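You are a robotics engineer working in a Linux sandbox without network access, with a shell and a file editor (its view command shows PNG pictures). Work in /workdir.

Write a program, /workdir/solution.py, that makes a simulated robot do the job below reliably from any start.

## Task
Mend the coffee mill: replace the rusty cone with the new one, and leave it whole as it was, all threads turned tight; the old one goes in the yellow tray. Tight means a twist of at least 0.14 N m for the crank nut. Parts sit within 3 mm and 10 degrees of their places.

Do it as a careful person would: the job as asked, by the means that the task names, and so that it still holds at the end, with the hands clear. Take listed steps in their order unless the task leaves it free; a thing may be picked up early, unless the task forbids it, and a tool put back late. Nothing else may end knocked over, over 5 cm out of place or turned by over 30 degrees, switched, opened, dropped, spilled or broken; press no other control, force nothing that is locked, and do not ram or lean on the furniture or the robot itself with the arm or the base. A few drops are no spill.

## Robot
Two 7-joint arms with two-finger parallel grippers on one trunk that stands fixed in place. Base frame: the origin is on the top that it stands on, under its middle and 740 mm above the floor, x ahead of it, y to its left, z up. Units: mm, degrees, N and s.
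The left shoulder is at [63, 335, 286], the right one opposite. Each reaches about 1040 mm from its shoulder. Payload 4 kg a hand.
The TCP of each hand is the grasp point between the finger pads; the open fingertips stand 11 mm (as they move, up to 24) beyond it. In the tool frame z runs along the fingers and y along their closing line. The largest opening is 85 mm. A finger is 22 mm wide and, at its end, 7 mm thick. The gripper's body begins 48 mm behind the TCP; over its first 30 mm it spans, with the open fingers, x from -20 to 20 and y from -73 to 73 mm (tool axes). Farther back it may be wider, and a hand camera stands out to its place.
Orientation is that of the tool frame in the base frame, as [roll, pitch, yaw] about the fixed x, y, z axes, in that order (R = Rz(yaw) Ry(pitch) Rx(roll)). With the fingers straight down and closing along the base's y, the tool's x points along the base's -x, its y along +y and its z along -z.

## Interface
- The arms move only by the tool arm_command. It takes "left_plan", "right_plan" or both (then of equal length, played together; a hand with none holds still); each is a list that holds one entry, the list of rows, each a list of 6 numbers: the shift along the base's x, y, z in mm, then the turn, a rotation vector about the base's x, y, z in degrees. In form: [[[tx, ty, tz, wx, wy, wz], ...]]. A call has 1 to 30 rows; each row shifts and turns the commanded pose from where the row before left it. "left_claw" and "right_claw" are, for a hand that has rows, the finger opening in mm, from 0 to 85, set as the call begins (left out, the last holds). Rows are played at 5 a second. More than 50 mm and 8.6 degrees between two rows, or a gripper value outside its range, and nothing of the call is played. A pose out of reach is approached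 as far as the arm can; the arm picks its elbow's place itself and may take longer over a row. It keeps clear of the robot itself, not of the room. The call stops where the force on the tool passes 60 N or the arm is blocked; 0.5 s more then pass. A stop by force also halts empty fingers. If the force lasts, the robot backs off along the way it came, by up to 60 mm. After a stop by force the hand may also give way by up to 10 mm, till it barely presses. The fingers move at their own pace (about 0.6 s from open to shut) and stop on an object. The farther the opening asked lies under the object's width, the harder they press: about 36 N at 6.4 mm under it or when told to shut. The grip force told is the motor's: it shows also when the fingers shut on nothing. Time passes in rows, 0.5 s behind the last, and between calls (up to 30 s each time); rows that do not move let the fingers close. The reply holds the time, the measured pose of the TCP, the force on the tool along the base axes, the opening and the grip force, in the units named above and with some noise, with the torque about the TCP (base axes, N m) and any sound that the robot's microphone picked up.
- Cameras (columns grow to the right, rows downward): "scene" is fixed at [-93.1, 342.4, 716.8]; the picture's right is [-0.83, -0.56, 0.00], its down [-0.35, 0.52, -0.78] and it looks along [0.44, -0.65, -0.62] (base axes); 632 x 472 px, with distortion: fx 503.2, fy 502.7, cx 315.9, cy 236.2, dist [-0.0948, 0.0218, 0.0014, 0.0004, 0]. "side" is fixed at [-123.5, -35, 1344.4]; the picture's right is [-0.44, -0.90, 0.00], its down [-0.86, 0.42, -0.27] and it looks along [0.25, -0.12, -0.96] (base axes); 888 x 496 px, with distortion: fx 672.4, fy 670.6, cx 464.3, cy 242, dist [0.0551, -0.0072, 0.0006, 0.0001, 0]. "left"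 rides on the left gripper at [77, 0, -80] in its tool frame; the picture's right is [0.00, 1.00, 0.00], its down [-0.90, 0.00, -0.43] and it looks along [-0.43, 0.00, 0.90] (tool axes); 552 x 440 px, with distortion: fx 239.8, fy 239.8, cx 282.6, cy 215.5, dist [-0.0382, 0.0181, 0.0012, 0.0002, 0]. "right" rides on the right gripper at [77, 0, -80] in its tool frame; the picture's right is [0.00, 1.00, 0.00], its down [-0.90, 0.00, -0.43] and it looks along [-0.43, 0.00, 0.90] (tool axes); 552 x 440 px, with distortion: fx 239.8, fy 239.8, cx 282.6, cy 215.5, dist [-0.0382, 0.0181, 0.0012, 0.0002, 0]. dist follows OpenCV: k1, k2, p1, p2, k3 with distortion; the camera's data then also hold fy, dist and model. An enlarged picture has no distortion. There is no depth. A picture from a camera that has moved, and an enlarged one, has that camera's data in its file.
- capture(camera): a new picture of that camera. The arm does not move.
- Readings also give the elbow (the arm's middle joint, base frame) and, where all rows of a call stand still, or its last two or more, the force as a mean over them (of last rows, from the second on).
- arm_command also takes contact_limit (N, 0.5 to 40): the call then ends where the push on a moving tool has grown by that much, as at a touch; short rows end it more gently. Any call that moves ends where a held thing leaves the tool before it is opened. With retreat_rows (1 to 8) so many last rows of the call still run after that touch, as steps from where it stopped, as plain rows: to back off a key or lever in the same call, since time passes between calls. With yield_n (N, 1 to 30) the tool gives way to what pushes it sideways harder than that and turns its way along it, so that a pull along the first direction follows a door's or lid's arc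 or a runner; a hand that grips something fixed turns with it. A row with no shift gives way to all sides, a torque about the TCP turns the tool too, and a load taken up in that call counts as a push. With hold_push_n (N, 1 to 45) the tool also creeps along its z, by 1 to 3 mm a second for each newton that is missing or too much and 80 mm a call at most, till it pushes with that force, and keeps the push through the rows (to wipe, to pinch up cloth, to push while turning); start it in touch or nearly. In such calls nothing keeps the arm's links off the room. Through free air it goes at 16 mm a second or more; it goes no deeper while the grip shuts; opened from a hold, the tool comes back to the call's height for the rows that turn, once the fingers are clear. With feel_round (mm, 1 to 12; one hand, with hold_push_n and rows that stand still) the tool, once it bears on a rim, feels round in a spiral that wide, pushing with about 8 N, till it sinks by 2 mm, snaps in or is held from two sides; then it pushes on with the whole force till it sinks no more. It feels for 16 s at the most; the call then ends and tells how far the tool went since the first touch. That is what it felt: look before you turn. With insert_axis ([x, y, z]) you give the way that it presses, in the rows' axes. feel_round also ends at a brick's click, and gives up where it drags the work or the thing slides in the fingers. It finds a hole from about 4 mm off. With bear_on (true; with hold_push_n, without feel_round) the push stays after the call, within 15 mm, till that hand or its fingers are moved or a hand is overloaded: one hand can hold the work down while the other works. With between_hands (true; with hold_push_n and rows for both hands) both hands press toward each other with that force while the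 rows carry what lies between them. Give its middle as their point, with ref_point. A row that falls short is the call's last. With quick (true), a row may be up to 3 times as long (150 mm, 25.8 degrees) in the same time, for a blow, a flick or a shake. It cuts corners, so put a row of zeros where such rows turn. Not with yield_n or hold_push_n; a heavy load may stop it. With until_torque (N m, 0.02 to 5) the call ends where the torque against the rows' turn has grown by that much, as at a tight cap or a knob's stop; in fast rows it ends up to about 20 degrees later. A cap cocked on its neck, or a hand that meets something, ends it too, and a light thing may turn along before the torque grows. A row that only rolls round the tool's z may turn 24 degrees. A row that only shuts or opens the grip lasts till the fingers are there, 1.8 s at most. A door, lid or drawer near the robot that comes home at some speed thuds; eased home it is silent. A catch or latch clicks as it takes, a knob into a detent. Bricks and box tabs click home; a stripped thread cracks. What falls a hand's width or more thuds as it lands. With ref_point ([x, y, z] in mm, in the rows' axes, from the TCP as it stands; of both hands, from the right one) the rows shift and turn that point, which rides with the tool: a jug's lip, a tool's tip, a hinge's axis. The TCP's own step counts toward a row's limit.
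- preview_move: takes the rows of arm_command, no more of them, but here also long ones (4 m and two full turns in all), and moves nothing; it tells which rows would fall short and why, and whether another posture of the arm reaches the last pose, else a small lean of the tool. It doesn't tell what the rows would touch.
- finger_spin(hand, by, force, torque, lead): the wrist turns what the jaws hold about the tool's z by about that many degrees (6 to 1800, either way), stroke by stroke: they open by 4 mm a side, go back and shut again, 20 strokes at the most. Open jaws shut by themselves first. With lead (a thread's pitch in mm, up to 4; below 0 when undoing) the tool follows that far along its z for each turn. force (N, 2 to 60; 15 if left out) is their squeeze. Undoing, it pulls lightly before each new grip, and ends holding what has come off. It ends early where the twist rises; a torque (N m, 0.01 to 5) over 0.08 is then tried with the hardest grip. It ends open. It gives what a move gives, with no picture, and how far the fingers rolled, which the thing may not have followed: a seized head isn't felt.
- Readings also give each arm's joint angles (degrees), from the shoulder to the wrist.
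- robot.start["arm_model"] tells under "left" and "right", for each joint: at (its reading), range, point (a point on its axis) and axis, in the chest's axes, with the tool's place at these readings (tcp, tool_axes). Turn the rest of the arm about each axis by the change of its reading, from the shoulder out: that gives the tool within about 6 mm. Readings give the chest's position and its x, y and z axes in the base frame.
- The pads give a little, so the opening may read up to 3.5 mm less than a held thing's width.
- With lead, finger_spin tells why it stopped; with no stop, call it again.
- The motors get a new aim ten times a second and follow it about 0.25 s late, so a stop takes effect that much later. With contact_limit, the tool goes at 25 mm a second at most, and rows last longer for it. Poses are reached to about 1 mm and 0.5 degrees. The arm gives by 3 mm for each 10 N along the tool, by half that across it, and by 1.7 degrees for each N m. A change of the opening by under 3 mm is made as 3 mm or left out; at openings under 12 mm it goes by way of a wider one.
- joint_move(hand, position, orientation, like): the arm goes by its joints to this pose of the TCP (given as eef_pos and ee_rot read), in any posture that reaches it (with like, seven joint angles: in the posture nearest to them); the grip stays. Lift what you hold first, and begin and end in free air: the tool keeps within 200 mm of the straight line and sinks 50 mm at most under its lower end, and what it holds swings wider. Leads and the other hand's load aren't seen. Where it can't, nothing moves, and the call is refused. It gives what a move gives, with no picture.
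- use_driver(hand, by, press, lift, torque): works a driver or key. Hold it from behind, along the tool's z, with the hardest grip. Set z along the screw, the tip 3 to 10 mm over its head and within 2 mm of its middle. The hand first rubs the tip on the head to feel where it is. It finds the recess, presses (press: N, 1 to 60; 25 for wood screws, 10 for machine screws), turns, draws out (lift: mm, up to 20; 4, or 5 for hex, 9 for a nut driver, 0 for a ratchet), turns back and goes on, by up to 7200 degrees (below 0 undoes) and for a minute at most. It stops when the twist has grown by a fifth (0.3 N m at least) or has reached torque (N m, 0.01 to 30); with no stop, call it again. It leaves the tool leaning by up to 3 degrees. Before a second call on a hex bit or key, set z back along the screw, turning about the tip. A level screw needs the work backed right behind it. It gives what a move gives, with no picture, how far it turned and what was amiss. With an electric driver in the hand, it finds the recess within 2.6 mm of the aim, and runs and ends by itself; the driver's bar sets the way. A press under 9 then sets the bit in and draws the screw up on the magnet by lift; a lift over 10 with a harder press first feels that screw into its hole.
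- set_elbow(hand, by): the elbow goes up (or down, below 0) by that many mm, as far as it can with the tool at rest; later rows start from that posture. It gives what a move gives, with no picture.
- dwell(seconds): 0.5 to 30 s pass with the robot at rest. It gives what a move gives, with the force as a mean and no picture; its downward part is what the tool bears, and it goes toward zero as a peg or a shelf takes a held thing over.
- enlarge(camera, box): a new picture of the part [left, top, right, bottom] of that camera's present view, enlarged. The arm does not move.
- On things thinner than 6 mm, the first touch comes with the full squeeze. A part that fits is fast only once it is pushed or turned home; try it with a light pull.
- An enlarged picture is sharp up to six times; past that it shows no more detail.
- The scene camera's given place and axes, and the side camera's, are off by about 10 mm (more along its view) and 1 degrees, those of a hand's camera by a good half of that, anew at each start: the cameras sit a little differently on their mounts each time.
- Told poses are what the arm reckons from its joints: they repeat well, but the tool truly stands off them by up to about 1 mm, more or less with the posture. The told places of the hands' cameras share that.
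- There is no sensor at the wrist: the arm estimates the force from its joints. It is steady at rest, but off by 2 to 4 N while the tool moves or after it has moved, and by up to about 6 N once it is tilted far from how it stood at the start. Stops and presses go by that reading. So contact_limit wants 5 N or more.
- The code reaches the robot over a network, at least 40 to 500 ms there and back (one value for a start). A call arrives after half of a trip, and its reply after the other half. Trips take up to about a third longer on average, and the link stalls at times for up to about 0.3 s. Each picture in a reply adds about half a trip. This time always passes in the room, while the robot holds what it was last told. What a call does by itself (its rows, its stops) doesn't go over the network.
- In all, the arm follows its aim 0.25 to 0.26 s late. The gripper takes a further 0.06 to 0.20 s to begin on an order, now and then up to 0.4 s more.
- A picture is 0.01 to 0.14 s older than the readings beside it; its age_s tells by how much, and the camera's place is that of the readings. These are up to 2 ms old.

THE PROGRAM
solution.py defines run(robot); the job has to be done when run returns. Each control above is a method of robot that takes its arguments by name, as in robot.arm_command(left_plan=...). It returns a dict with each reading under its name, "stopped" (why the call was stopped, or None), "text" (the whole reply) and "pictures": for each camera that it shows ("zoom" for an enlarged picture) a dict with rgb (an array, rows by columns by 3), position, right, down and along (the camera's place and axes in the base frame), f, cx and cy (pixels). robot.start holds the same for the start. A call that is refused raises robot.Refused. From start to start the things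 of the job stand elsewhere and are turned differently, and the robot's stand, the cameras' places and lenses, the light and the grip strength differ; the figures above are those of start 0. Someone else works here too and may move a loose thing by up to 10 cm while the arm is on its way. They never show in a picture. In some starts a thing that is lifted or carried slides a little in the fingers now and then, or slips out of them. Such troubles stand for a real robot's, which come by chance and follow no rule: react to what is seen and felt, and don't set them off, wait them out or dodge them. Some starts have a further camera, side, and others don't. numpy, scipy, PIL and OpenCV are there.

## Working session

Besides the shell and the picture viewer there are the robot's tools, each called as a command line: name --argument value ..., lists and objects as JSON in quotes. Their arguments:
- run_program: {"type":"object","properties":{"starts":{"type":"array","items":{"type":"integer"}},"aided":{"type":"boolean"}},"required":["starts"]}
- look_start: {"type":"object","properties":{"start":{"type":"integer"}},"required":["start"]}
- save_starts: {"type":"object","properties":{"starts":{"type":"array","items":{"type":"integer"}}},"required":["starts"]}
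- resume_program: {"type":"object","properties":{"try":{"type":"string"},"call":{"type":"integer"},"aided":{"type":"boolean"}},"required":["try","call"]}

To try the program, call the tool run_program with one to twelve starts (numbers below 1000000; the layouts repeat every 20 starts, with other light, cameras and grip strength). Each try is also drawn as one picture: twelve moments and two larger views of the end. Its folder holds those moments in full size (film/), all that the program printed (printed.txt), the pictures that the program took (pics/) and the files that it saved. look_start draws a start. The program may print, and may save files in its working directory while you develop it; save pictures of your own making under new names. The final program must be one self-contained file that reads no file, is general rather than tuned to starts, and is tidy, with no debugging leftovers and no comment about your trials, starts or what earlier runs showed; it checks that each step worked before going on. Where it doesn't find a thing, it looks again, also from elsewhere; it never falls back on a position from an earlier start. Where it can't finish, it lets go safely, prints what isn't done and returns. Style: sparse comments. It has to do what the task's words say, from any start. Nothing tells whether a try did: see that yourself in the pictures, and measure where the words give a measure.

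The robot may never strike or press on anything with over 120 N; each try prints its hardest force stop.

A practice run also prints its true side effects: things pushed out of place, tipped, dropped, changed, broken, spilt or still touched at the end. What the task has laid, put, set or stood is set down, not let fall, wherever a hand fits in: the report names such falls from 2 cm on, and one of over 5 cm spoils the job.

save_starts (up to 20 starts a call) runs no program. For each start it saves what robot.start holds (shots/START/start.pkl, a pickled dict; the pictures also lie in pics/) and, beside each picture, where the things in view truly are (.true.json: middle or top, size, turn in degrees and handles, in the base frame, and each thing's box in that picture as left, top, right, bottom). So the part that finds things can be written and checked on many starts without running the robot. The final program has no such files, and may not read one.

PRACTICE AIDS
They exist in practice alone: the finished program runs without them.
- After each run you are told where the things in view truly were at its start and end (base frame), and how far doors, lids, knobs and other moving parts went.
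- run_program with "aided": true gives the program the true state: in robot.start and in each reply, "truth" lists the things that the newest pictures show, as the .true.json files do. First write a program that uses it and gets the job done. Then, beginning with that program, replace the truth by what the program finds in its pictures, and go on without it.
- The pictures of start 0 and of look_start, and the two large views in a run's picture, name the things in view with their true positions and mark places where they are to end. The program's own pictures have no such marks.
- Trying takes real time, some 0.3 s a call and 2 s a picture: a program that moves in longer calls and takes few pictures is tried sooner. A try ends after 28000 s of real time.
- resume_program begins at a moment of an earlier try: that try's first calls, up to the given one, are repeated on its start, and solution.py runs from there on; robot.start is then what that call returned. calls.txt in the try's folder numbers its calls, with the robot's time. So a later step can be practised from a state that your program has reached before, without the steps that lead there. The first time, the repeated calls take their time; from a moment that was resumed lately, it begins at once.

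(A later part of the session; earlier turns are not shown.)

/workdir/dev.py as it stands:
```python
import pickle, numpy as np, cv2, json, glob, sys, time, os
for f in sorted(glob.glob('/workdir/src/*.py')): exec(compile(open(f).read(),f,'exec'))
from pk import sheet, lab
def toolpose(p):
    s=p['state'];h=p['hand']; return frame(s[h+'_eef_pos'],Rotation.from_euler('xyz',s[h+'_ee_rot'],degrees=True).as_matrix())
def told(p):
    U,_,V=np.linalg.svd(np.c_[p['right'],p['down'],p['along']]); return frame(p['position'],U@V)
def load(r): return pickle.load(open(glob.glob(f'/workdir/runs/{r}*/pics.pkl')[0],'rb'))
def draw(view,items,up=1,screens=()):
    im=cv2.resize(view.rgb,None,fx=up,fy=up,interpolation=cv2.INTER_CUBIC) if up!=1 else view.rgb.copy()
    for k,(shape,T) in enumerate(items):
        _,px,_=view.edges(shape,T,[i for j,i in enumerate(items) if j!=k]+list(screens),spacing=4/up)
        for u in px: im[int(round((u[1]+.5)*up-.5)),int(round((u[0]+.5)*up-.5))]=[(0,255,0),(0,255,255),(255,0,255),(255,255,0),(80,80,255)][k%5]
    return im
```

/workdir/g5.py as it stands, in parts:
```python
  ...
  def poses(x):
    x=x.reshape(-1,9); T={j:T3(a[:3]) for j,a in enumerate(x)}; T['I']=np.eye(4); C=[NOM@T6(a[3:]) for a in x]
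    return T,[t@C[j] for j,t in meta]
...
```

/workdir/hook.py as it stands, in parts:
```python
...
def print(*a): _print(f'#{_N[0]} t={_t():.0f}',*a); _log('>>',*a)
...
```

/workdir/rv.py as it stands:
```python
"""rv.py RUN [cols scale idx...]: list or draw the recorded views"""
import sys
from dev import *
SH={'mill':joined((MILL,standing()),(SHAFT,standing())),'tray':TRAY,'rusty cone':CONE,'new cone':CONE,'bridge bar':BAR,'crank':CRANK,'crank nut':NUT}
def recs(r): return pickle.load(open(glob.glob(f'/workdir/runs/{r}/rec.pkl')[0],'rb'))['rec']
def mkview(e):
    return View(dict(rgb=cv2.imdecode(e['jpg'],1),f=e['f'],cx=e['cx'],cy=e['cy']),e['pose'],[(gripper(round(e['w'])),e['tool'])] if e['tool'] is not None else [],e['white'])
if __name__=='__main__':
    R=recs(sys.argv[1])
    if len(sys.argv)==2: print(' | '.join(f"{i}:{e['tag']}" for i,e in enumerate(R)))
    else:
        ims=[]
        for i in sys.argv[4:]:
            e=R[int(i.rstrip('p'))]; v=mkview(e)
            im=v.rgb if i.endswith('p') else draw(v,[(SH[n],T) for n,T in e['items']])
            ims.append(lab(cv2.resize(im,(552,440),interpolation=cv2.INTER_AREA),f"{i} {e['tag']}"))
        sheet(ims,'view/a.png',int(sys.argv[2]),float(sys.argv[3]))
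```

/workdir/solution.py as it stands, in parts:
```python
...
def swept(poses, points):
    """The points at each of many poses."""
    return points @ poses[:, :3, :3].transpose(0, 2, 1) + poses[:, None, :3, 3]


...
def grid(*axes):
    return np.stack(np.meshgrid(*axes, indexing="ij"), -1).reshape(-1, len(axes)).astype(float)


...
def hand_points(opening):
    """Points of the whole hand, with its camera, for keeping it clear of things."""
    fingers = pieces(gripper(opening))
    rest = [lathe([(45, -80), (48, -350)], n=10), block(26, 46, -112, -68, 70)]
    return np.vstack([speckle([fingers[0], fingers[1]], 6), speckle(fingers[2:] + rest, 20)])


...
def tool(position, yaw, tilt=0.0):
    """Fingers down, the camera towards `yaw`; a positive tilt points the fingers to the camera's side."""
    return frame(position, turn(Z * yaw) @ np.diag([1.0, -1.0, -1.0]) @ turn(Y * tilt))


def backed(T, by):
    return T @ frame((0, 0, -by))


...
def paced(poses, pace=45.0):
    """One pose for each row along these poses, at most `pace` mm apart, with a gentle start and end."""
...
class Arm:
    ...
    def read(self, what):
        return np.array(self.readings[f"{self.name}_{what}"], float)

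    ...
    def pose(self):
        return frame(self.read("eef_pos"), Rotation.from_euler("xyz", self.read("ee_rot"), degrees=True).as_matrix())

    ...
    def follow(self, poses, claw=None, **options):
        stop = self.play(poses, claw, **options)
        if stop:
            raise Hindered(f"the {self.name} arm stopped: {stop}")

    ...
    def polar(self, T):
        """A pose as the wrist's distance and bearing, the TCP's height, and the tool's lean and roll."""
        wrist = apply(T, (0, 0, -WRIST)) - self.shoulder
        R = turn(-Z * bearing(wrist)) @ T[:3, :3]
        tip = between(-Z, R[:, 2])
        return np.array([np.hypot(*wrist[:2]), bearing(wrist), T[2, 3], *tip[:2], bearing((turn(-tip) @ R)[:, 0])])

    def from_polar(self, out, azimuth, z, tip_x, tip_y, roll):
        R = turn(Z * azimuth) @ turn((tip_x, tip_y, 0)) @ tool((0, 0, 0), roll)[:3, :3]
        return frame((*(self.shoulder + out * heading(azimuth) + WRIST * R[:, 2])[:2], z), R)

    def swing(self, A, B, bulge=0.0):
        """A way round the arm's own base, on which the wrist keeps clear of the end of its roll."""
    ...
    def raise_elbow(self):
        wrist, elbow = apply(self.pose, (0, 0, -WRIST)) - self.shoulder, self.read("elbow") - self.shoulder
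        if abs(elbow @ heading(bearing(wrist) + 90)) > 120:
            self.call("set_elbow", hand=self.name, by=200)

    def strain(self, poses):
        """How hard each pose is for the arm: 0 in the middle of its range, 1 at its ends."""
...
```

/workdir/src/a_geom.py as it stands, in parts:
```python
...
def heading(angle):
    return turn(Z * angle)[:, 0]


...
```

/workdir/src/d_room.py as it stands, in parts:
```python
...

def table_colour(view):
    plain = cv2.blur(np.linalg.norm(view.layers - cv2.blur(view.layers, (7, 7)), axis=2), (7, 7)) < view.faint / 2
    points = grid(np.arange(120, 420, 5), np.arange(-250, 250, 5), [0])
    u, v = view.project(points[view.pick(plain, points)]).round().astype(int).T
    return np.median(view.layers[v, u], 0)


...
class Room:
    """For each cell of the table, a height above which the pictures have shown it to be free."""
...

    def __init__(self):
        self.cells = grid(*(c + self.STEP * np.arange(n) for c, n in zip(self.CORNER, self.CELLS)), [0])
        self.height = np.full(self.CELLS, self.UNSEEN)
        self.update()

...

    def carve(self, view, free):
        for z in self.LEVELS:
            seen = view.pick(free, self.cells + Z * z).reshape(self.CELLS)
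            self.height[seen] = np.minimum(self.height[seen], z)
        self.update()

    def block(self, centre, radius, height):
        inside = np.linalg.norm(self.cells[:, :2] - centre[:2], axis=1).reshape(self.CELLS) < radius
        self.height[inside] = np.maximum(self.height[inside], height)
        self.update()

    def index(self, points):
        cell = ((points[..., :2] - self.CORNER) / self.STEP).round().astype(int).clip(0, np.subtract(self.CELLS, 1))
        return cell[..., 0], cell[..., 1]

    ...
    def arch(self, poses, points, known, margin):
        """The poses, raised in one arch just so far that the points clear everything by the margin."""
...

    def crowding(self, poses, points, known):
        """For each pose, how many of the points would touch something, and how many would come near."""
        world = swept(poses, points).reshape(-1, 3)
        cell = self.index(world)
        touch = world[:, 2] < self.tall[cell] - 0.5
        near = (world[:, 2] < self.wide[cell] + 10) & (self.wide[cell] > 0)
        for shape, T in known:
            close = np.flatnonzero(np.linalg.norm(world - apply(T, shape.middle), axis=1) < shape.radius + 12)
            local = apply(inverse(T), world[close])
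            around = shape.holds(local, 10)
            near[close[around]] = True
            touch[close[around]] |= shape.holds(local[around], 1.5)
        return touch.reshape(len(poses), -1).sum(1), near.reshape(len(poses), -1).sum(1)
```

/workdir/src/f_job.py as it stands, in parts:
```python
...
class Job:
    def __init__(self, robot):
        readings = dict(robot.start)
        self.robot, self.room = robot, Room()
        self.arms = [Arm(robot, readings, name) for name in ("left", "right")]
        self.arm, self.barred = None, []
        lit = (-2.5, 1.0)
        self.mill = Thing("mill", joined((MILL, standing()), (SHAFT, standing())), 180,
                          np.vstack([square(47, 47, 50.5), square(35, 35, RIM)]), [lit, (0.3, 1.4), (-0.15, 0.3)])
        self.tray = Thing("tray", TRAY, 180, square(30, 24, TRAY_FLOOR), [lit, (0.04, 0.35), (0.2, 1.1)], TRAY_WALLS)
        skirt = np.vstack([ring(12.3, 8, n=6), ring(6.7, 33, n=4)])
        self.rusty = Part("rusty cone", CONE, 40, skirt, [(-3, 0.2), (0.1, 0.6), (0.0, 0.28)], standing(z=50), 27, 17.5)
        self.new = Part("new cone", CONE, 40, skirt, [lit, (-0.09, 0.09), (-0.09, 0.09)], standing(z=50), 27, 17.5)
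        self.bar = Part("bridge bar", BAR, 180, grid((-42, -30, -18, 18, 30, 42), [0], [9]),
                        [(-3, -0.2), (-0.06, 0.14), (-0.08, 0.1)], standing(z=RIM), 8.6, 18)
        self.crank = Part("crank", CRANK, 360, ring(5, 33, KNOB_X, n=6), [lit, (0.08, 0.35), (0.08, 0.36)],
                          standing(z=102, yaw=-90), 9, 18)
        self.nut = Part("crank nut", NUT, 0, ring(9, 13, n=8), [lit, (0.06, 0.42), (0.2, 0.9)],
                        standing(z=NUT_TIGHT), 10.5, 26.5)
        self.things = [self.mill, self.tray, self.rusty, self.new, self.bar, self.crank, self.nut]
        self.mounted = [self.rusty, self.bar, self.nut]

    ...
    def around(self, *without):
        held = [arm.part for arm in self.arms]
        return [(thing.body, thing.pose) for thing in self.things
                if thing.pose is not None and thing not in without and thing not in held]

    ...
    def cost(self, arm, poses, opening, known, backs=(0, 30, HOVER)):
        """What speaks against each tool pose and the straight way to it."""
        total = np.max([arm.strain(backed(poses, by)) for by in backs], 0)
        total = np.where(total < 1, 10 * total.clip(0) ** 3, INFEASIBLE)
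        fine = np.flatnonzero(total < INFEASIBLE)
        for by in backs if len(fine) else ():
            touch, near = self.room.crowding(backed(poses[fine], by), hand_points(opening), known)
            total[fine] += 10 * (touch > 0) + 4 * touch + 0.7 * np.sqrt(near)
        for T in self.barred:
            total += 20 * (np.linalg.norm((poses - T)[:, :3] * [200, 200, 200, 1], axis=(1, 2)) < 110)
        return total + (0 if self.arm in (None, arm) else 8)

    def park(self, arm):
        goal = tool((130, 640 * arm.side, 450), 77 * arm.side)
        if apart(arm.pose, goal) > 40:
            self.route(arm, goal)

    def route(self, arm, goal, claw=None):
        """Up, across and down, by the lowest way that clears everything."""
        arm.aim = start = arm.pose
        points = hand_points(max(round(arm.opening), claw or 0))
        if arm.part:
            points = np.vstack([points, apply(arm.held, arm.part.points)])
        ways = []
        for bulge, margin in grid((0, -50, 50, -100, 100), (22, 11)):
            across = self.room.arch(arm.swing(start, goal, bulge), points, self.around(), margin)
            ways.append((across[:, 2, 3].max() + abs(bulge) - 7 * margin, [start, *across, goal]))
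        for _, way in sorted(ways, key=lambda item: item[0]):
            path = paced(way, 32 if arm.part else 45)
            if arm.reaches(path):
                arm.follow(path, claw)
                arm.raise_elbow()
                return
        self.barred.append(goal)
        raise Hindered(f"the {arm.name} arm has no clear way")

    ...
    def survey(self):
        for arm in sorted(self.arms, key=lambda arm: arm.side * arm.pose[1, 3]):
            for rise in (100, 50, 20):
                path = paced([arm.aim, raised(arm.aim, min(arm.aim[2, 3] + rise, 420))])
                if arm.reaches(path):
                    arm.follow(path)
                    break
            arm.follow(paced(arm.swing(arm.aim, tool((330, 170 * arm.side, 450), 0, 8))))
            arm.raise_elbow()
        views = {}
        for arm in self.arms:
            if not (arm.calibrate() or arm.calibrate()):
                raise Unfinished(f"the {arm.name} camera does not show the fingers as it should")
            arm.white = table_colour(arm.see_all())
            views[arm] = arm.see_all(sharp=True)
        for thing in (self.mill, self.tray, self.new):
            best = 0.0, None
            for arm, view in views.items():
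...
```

```bash
cd /workdir; cat > t8.py <<'E'
from rv import *
for d in sorted(glob.glob('shots/*'),key=lambda d:int(d.split('/')[1])):
    S=pickle.load(open(d+'/start.pkl','rb')); T={}
    for f in glob.glob(d+'/**/*.true.json',recursive=True):
        j=json.load(open(f)); 
        for t in (j if isinstance(j,list) else j.get('things',j.get('truth',[]))): T[t['name']]=t
    L=T['leaflet']; n=heading(L['yaw']+90); dd=np.dot(L['centre'],n)+96
    print(d.split('/')[1],'leaflet',L['centre'][:2],L['yaw'],'back x at y=-330,0:',round((dd+330*n[1])/n[0]),round(dd/n[0]),'L',S['left_eef_pos'],round(S['left_ee_rot'][2]),'R',S['right_eef_pos'],round(S['right_ee_rot'][2]),[ [round(v) for v in T[k].get('centre',T[k].get('top'))[:2]] if k in T else None for k in ('coffee mill','new cone','scrap')])
E
python t8.py
```

```text
0 leaflet [491.0, -301.0] -107.0 back x at y=-330,0: 583 683 L [541.3, -49.1, 290.1] -180 R [422.1, -622.7, 327.3] 180 [[214, -219], [251, 8], [242, -406]]
1 leaflet [494.0, -172.0] -99.0 back x at y=-330,0: 566 618 L [415.5, 199.0, 350.3] -180 R [362.9, -98.3, 412.1] -180 [[187, 28], [265, 142], [264, -216]]
2 leaflet [473.0, 154.0] -63.0 back x at y=-330,0: 827 659 L [453.8, 73.6, 341.6] -180 R [325.9, -324.1, 414.0] -180 [[133, -117], [38, 156], [297, -26]]
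3 leaflet [534.0, 143.0] -65.0 back x at y=-330,0: 860 707 L [348.2, 142.0, 379.8] -180 R [423.5, -179.5, 316.9] 180 [[263, 25], [111, 118], [438, -78]]
4 leaflet [526.0, -197.0] -110.0 back x at y=-330,0: 580 700 L [456.9, -47.2, 403.4] 180 R [422.9, -539.7, 340.5] -180 [[195, -64], [319, -182], [229, -207]]
5 leaflet [465.0, -158.0] -105.0 back x at y=-330,0: 518 607 L [443.1, 122.1, 341.8] 180 R [393.2, -238.4, 388.4] -180 [[181, -24], [304, 174], [203, -238]]
6 leaflet [487.0, -315.0] -107.0 back x at y=-330,0: 583 684 L [541.8, -31.4, 289.2] -180 R [436.3, -483.9, 417.8] -180 [[158, -118], [289, -61], [218, -373]]
7 leaflet [438.0, 238.0] -60.0 back x at y=-330,0: 877 686 L [358.0, 514.6, 383.0] 180 R [376.0, -1.3, 354.5] 180 [[182, 110], [42, 216], [355, -19]]
8 leaflet [543.0, -193.0] -105.0 back x at y=-330,0: 606 694 L [543.2, 2.5, 328.2] -180 R [362.0, -456.1, 331.1] 180 [[158, -54], [290, 0], [309, -286]]
9 leaflet [508.0, -226.0] -105.0 back x at y=-330,0: 580 668 L [458.7, 29.3, 413.5] -180 R [318.9, -199.7, 404.8] -180 [[169, -51], [489, 55], [210, -226]]
10 leaflet [457.0, -178.0] -105.0 back x at y=-330,0: 516 604 L [369.2, 72.8, 368.5] -180 R [306.2, -218.4, 408.7] 180 [[191, -62], [271, 176], [193, -234]]
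11 leaflet [487.0, -319.0] -108.0 back x at y=-330,0: 584 692 L [370.7, -63.4, 419.8] -180 R [396.8, -535.2, 403.6] 180 [[202, -183], [267, -12], [195, -398]]
12 leaflet [443.0, -107.0] -107.0 back x at y=-330,0: 475 576 L [387.9, 246.1, 368.0] 180 R [374.5, -38.2, 351.3] 180 [[180, 47], [307, 212], [193, -123]]
13 leaflet [472.0, -55.0] -106.0 back x at y=-330,0: 493 588 L [402.3, 222.7, 322.1] 180 R [362.9, -97.3, 375.2] -180 [[204, 135], [217, -4], [222, -157]]
14 leaflet [478.0, -171.0] -104.0 back x at y=-330,0: 537 620 L [456.5, 295.1, 330.5] 180 R [368.0, -76.6, 342.8] -180 [[189, 81], [405, 122], [209, -147]]
15 leaflet [530.0, -159.0] -108.0 back x at y=-330,0: 575 683 L [358.2, 115.5, 393.7] 180 R [407.8, -212.9, 359.2] -180 [[213, -10], [322, 158], [242, -205]]
16 leaflet [507.0, 159.0] -57.0 back x at y=-330,0: 939 725 L [458.6, 292.0, 331.9] 180 R [440.5, -132.2, 332.6] 180 [[229, 3], [176, 190], [380, -82]]
17 leaflet [556.0, 121.0] -63.0 back x at y=-330,0: 894 725 L [407.7, 211.4, 345.2] 180 R [350.6, -135.7, 374.1] 180 [[260, 17], [209, 183], [406, -62]]
18 leaflet [523.0, 175.0] -64.0 back x at y=-330,0: 876 715 L [326.5, 187.0, 413.3] 180 R [433.1, -155.0, 340.6] 180 [[217, 109], [322, 11], [371, -118]]
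19 leaflet [523.0, -126.0] -102.0 back x at y=-330,0: 578 648 L [441.3, 128.6, 314.4] 180 R [451.9, -300.7, 335.2] 180 [[216, -29], [324, 170], [264, -215]]
```

View /workdir/view/a.png

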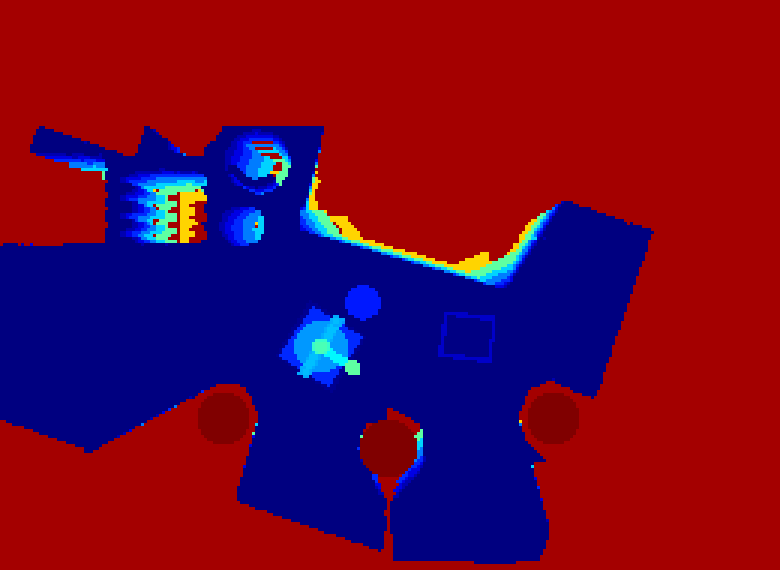

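```bash
cd /workdir; cat > ed.py <<'E'
def sub(f,a,b):
    f='/workdir/src/'+f; s=open(f).read(); assert s.count(a)==1,(f,a,s.count(a)); open(f,'w').write(s.replace(a,b))
def cut(f,a,b,new):
    f='/workdir/src/'+f; s=open(f).read(); assert s.count(a)==1,(a,s.count(a)); i=s.index(a); j=s.index(b,i+1) if b else len(s); open(f,'w').write(s[:i]+new+s[j:])
E
python - <<'E'
from ed import *
cut('d_room.py','    def __init__(self):','    def carve(','''    def __init__(self, homes):
        self.cells = grid(*(c + self.STEP * np.arange(n) for c, n in zip(self.CORNER, self.CELLS)), [0])
        self.height = np.full(self.CELLS, self.UNSEEN)
        self.home = np.any([self.disc(centre, HOME + 110) for centre in homes], 0)
        self.update()

    def disc(self, centre, radius):
        return np.linalg.norm(self.cells[:, :2] - centre[:2], axis=1).reshape(self.CELLS) < radius

    def update(self):
        self.tall, self.wide = (ndimage.grey_dilation(self.height, size=size) for size in (2, 7))
        indoors = np.zeros(self.CELLS, np.uint8)
        cv2.fillConvexPoly(indoors, cv2.convexHull(cv2.findNonZero(np.uint8(self.home | (self.height == 0)))), 1)
        self.outside = ndimage.distance_transform_edt(indoors == 0) * self.STEP

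''')
sub('d_room.py','''        inside = np.linalg.norm(self.cells[:, :2] - centre[:2], axis=1).reshape(self.CELLS) < radius
''','''        inside = self.disc(centre, radius)
''')
sub('d_room.py','''    def crowding(self''','''    def trespass(self, poses, points):
        """For each pose, how far the points go out to where a wall may be."""
        return self.outside[self.index(swept(poses, points))].max(1)

    def crowding(self''')
sub('d_room.py','''def table_colour(view):''','''HOME = 275.0  # an arm swings freely with its wrist this near to its base


def table_colour(view):''')
sub('f_job.py','''        self.robot, self.room = robot, Room()
        self.arms = [Arm(robot, readings, name) for name in ("left", "right")]
''','''        self.robot = robot
        self.arms = [Arm(robot, readings, name) for name in ("left", "right")]
        self.room = Room([arm.shoulder for arm in self.arms])
''')
sub('f_job.py','''        goal = tool((130, 640 * arm.side, 450), 77 * arm.side)
''','''        goal = arm.from_polar(HOME, 80 * arm.side, 450, 0, 0, 0)
''')
sub('f_job.py','''        for bulge, margin in grid((0, -50, 50, -100, 100), (22, 11)):
            across = self.room.arch(arm.swing(start, goal, bulge), points, self.around(), margin)
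            ways.append((across[:, 2, 3].max() + abs(bulge) - 7 * margin, [start, *across, goal]))
''','''        for bulge, margin in grid((0, -40, 50, -80, 100, -130), (22, 11)):
            across = self.room.arch(arm.swing(start, goal, bulge), points, self.around(), margin)
            risk = 20 * self.room.trespass(across, points).max() - 7 * margin
            ways.append((across[:, 2, 3].max() + abs(bulge) + risk, [start, *across, goal]))
''')
sub('f_job.py','''            total[fine] += 10 * (touch > 0) + 4 * touch + 0.7 * np.sqrt(near)
''','''            total[fine] += 10 * (touch > 0) + 4 * touch + 0.7 * np.sqrt(near)
            total[fine] += self.room.trespass(backed(poses[fine], by), hand_points(opening))
''')
cut('f_job.py','''        for arm in sorted(self.arms, key=lambda arm: arm.side * arm.pose[1, 3]):''','''        views = {}''','''        for arm in sorted(self.arms, key=lambda arm: -arm.pose[2, 3]):
            out, azimuth, _, *attitude = arm.polar(arm.aim)
            arm.follow(paced(arm.swing(arm.aim, arm.from_polar(HOME, azimuth, 450, *attitude))))
        for arm in self.arms:
            arm.follow(paced(arm.swing(arm.aim, tool((330, 170 * arm.side, 450), 0, 8))))
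            arm.raise_elbow()
''')
E
cat > t7.py <<'E'
from rv import *
class RB: start=pickle.load(open(glob.glob('shots/*/start.pkl')[0],'rb'))
J=Job(RB); D=pickle.load(open('runs/016_start13/drops.pkl','rb'))[0]
J.room.height=D['height']; J.room.update(); W=D['views'][0]['world']
for t in J.things: t.pose=W[t.name]
arm=J.arms[1]; start=tool((276.3,67.5,127.9),135); goal=arm.from_polar(HOME,-80,450,0,0,0)
arm.readings['right_joint angles']=[0,0,0,0,0,0,58]
for b in (0,-40,-80,-130):
    ac=J.room.arch(arm.swing(start,goal,b),hand_points(85),J.around(),22)
    print(b,ac[:,2,3].max(),J.room.trespass(ac,hand_points(85)).max(),(swept(ac,hand_points(85))@heading(-16)).max(),arm.strain(ac).max())
print(arm.polar(tool((330,-170,450),0,8)))
E
python t7.py; ./mk.sh; cat hook_drop.py >> solution.py
```

```text
0 450.0 40.24922359499622 611.4631135900433 0.7126870491068761
-40 450.0 13.416407864998739 571.6483558670759 0.7126870491068761
-80 450.0 0.0 531.8434535082835 0.7126870491068761
-130 450.0 0.0 482.0715012070504 0.9127123610033423
[277.88162214  35.1798297  450.          -4.60915691  -6.53878219
 -35.1798297 ]
1563 solution.py
```

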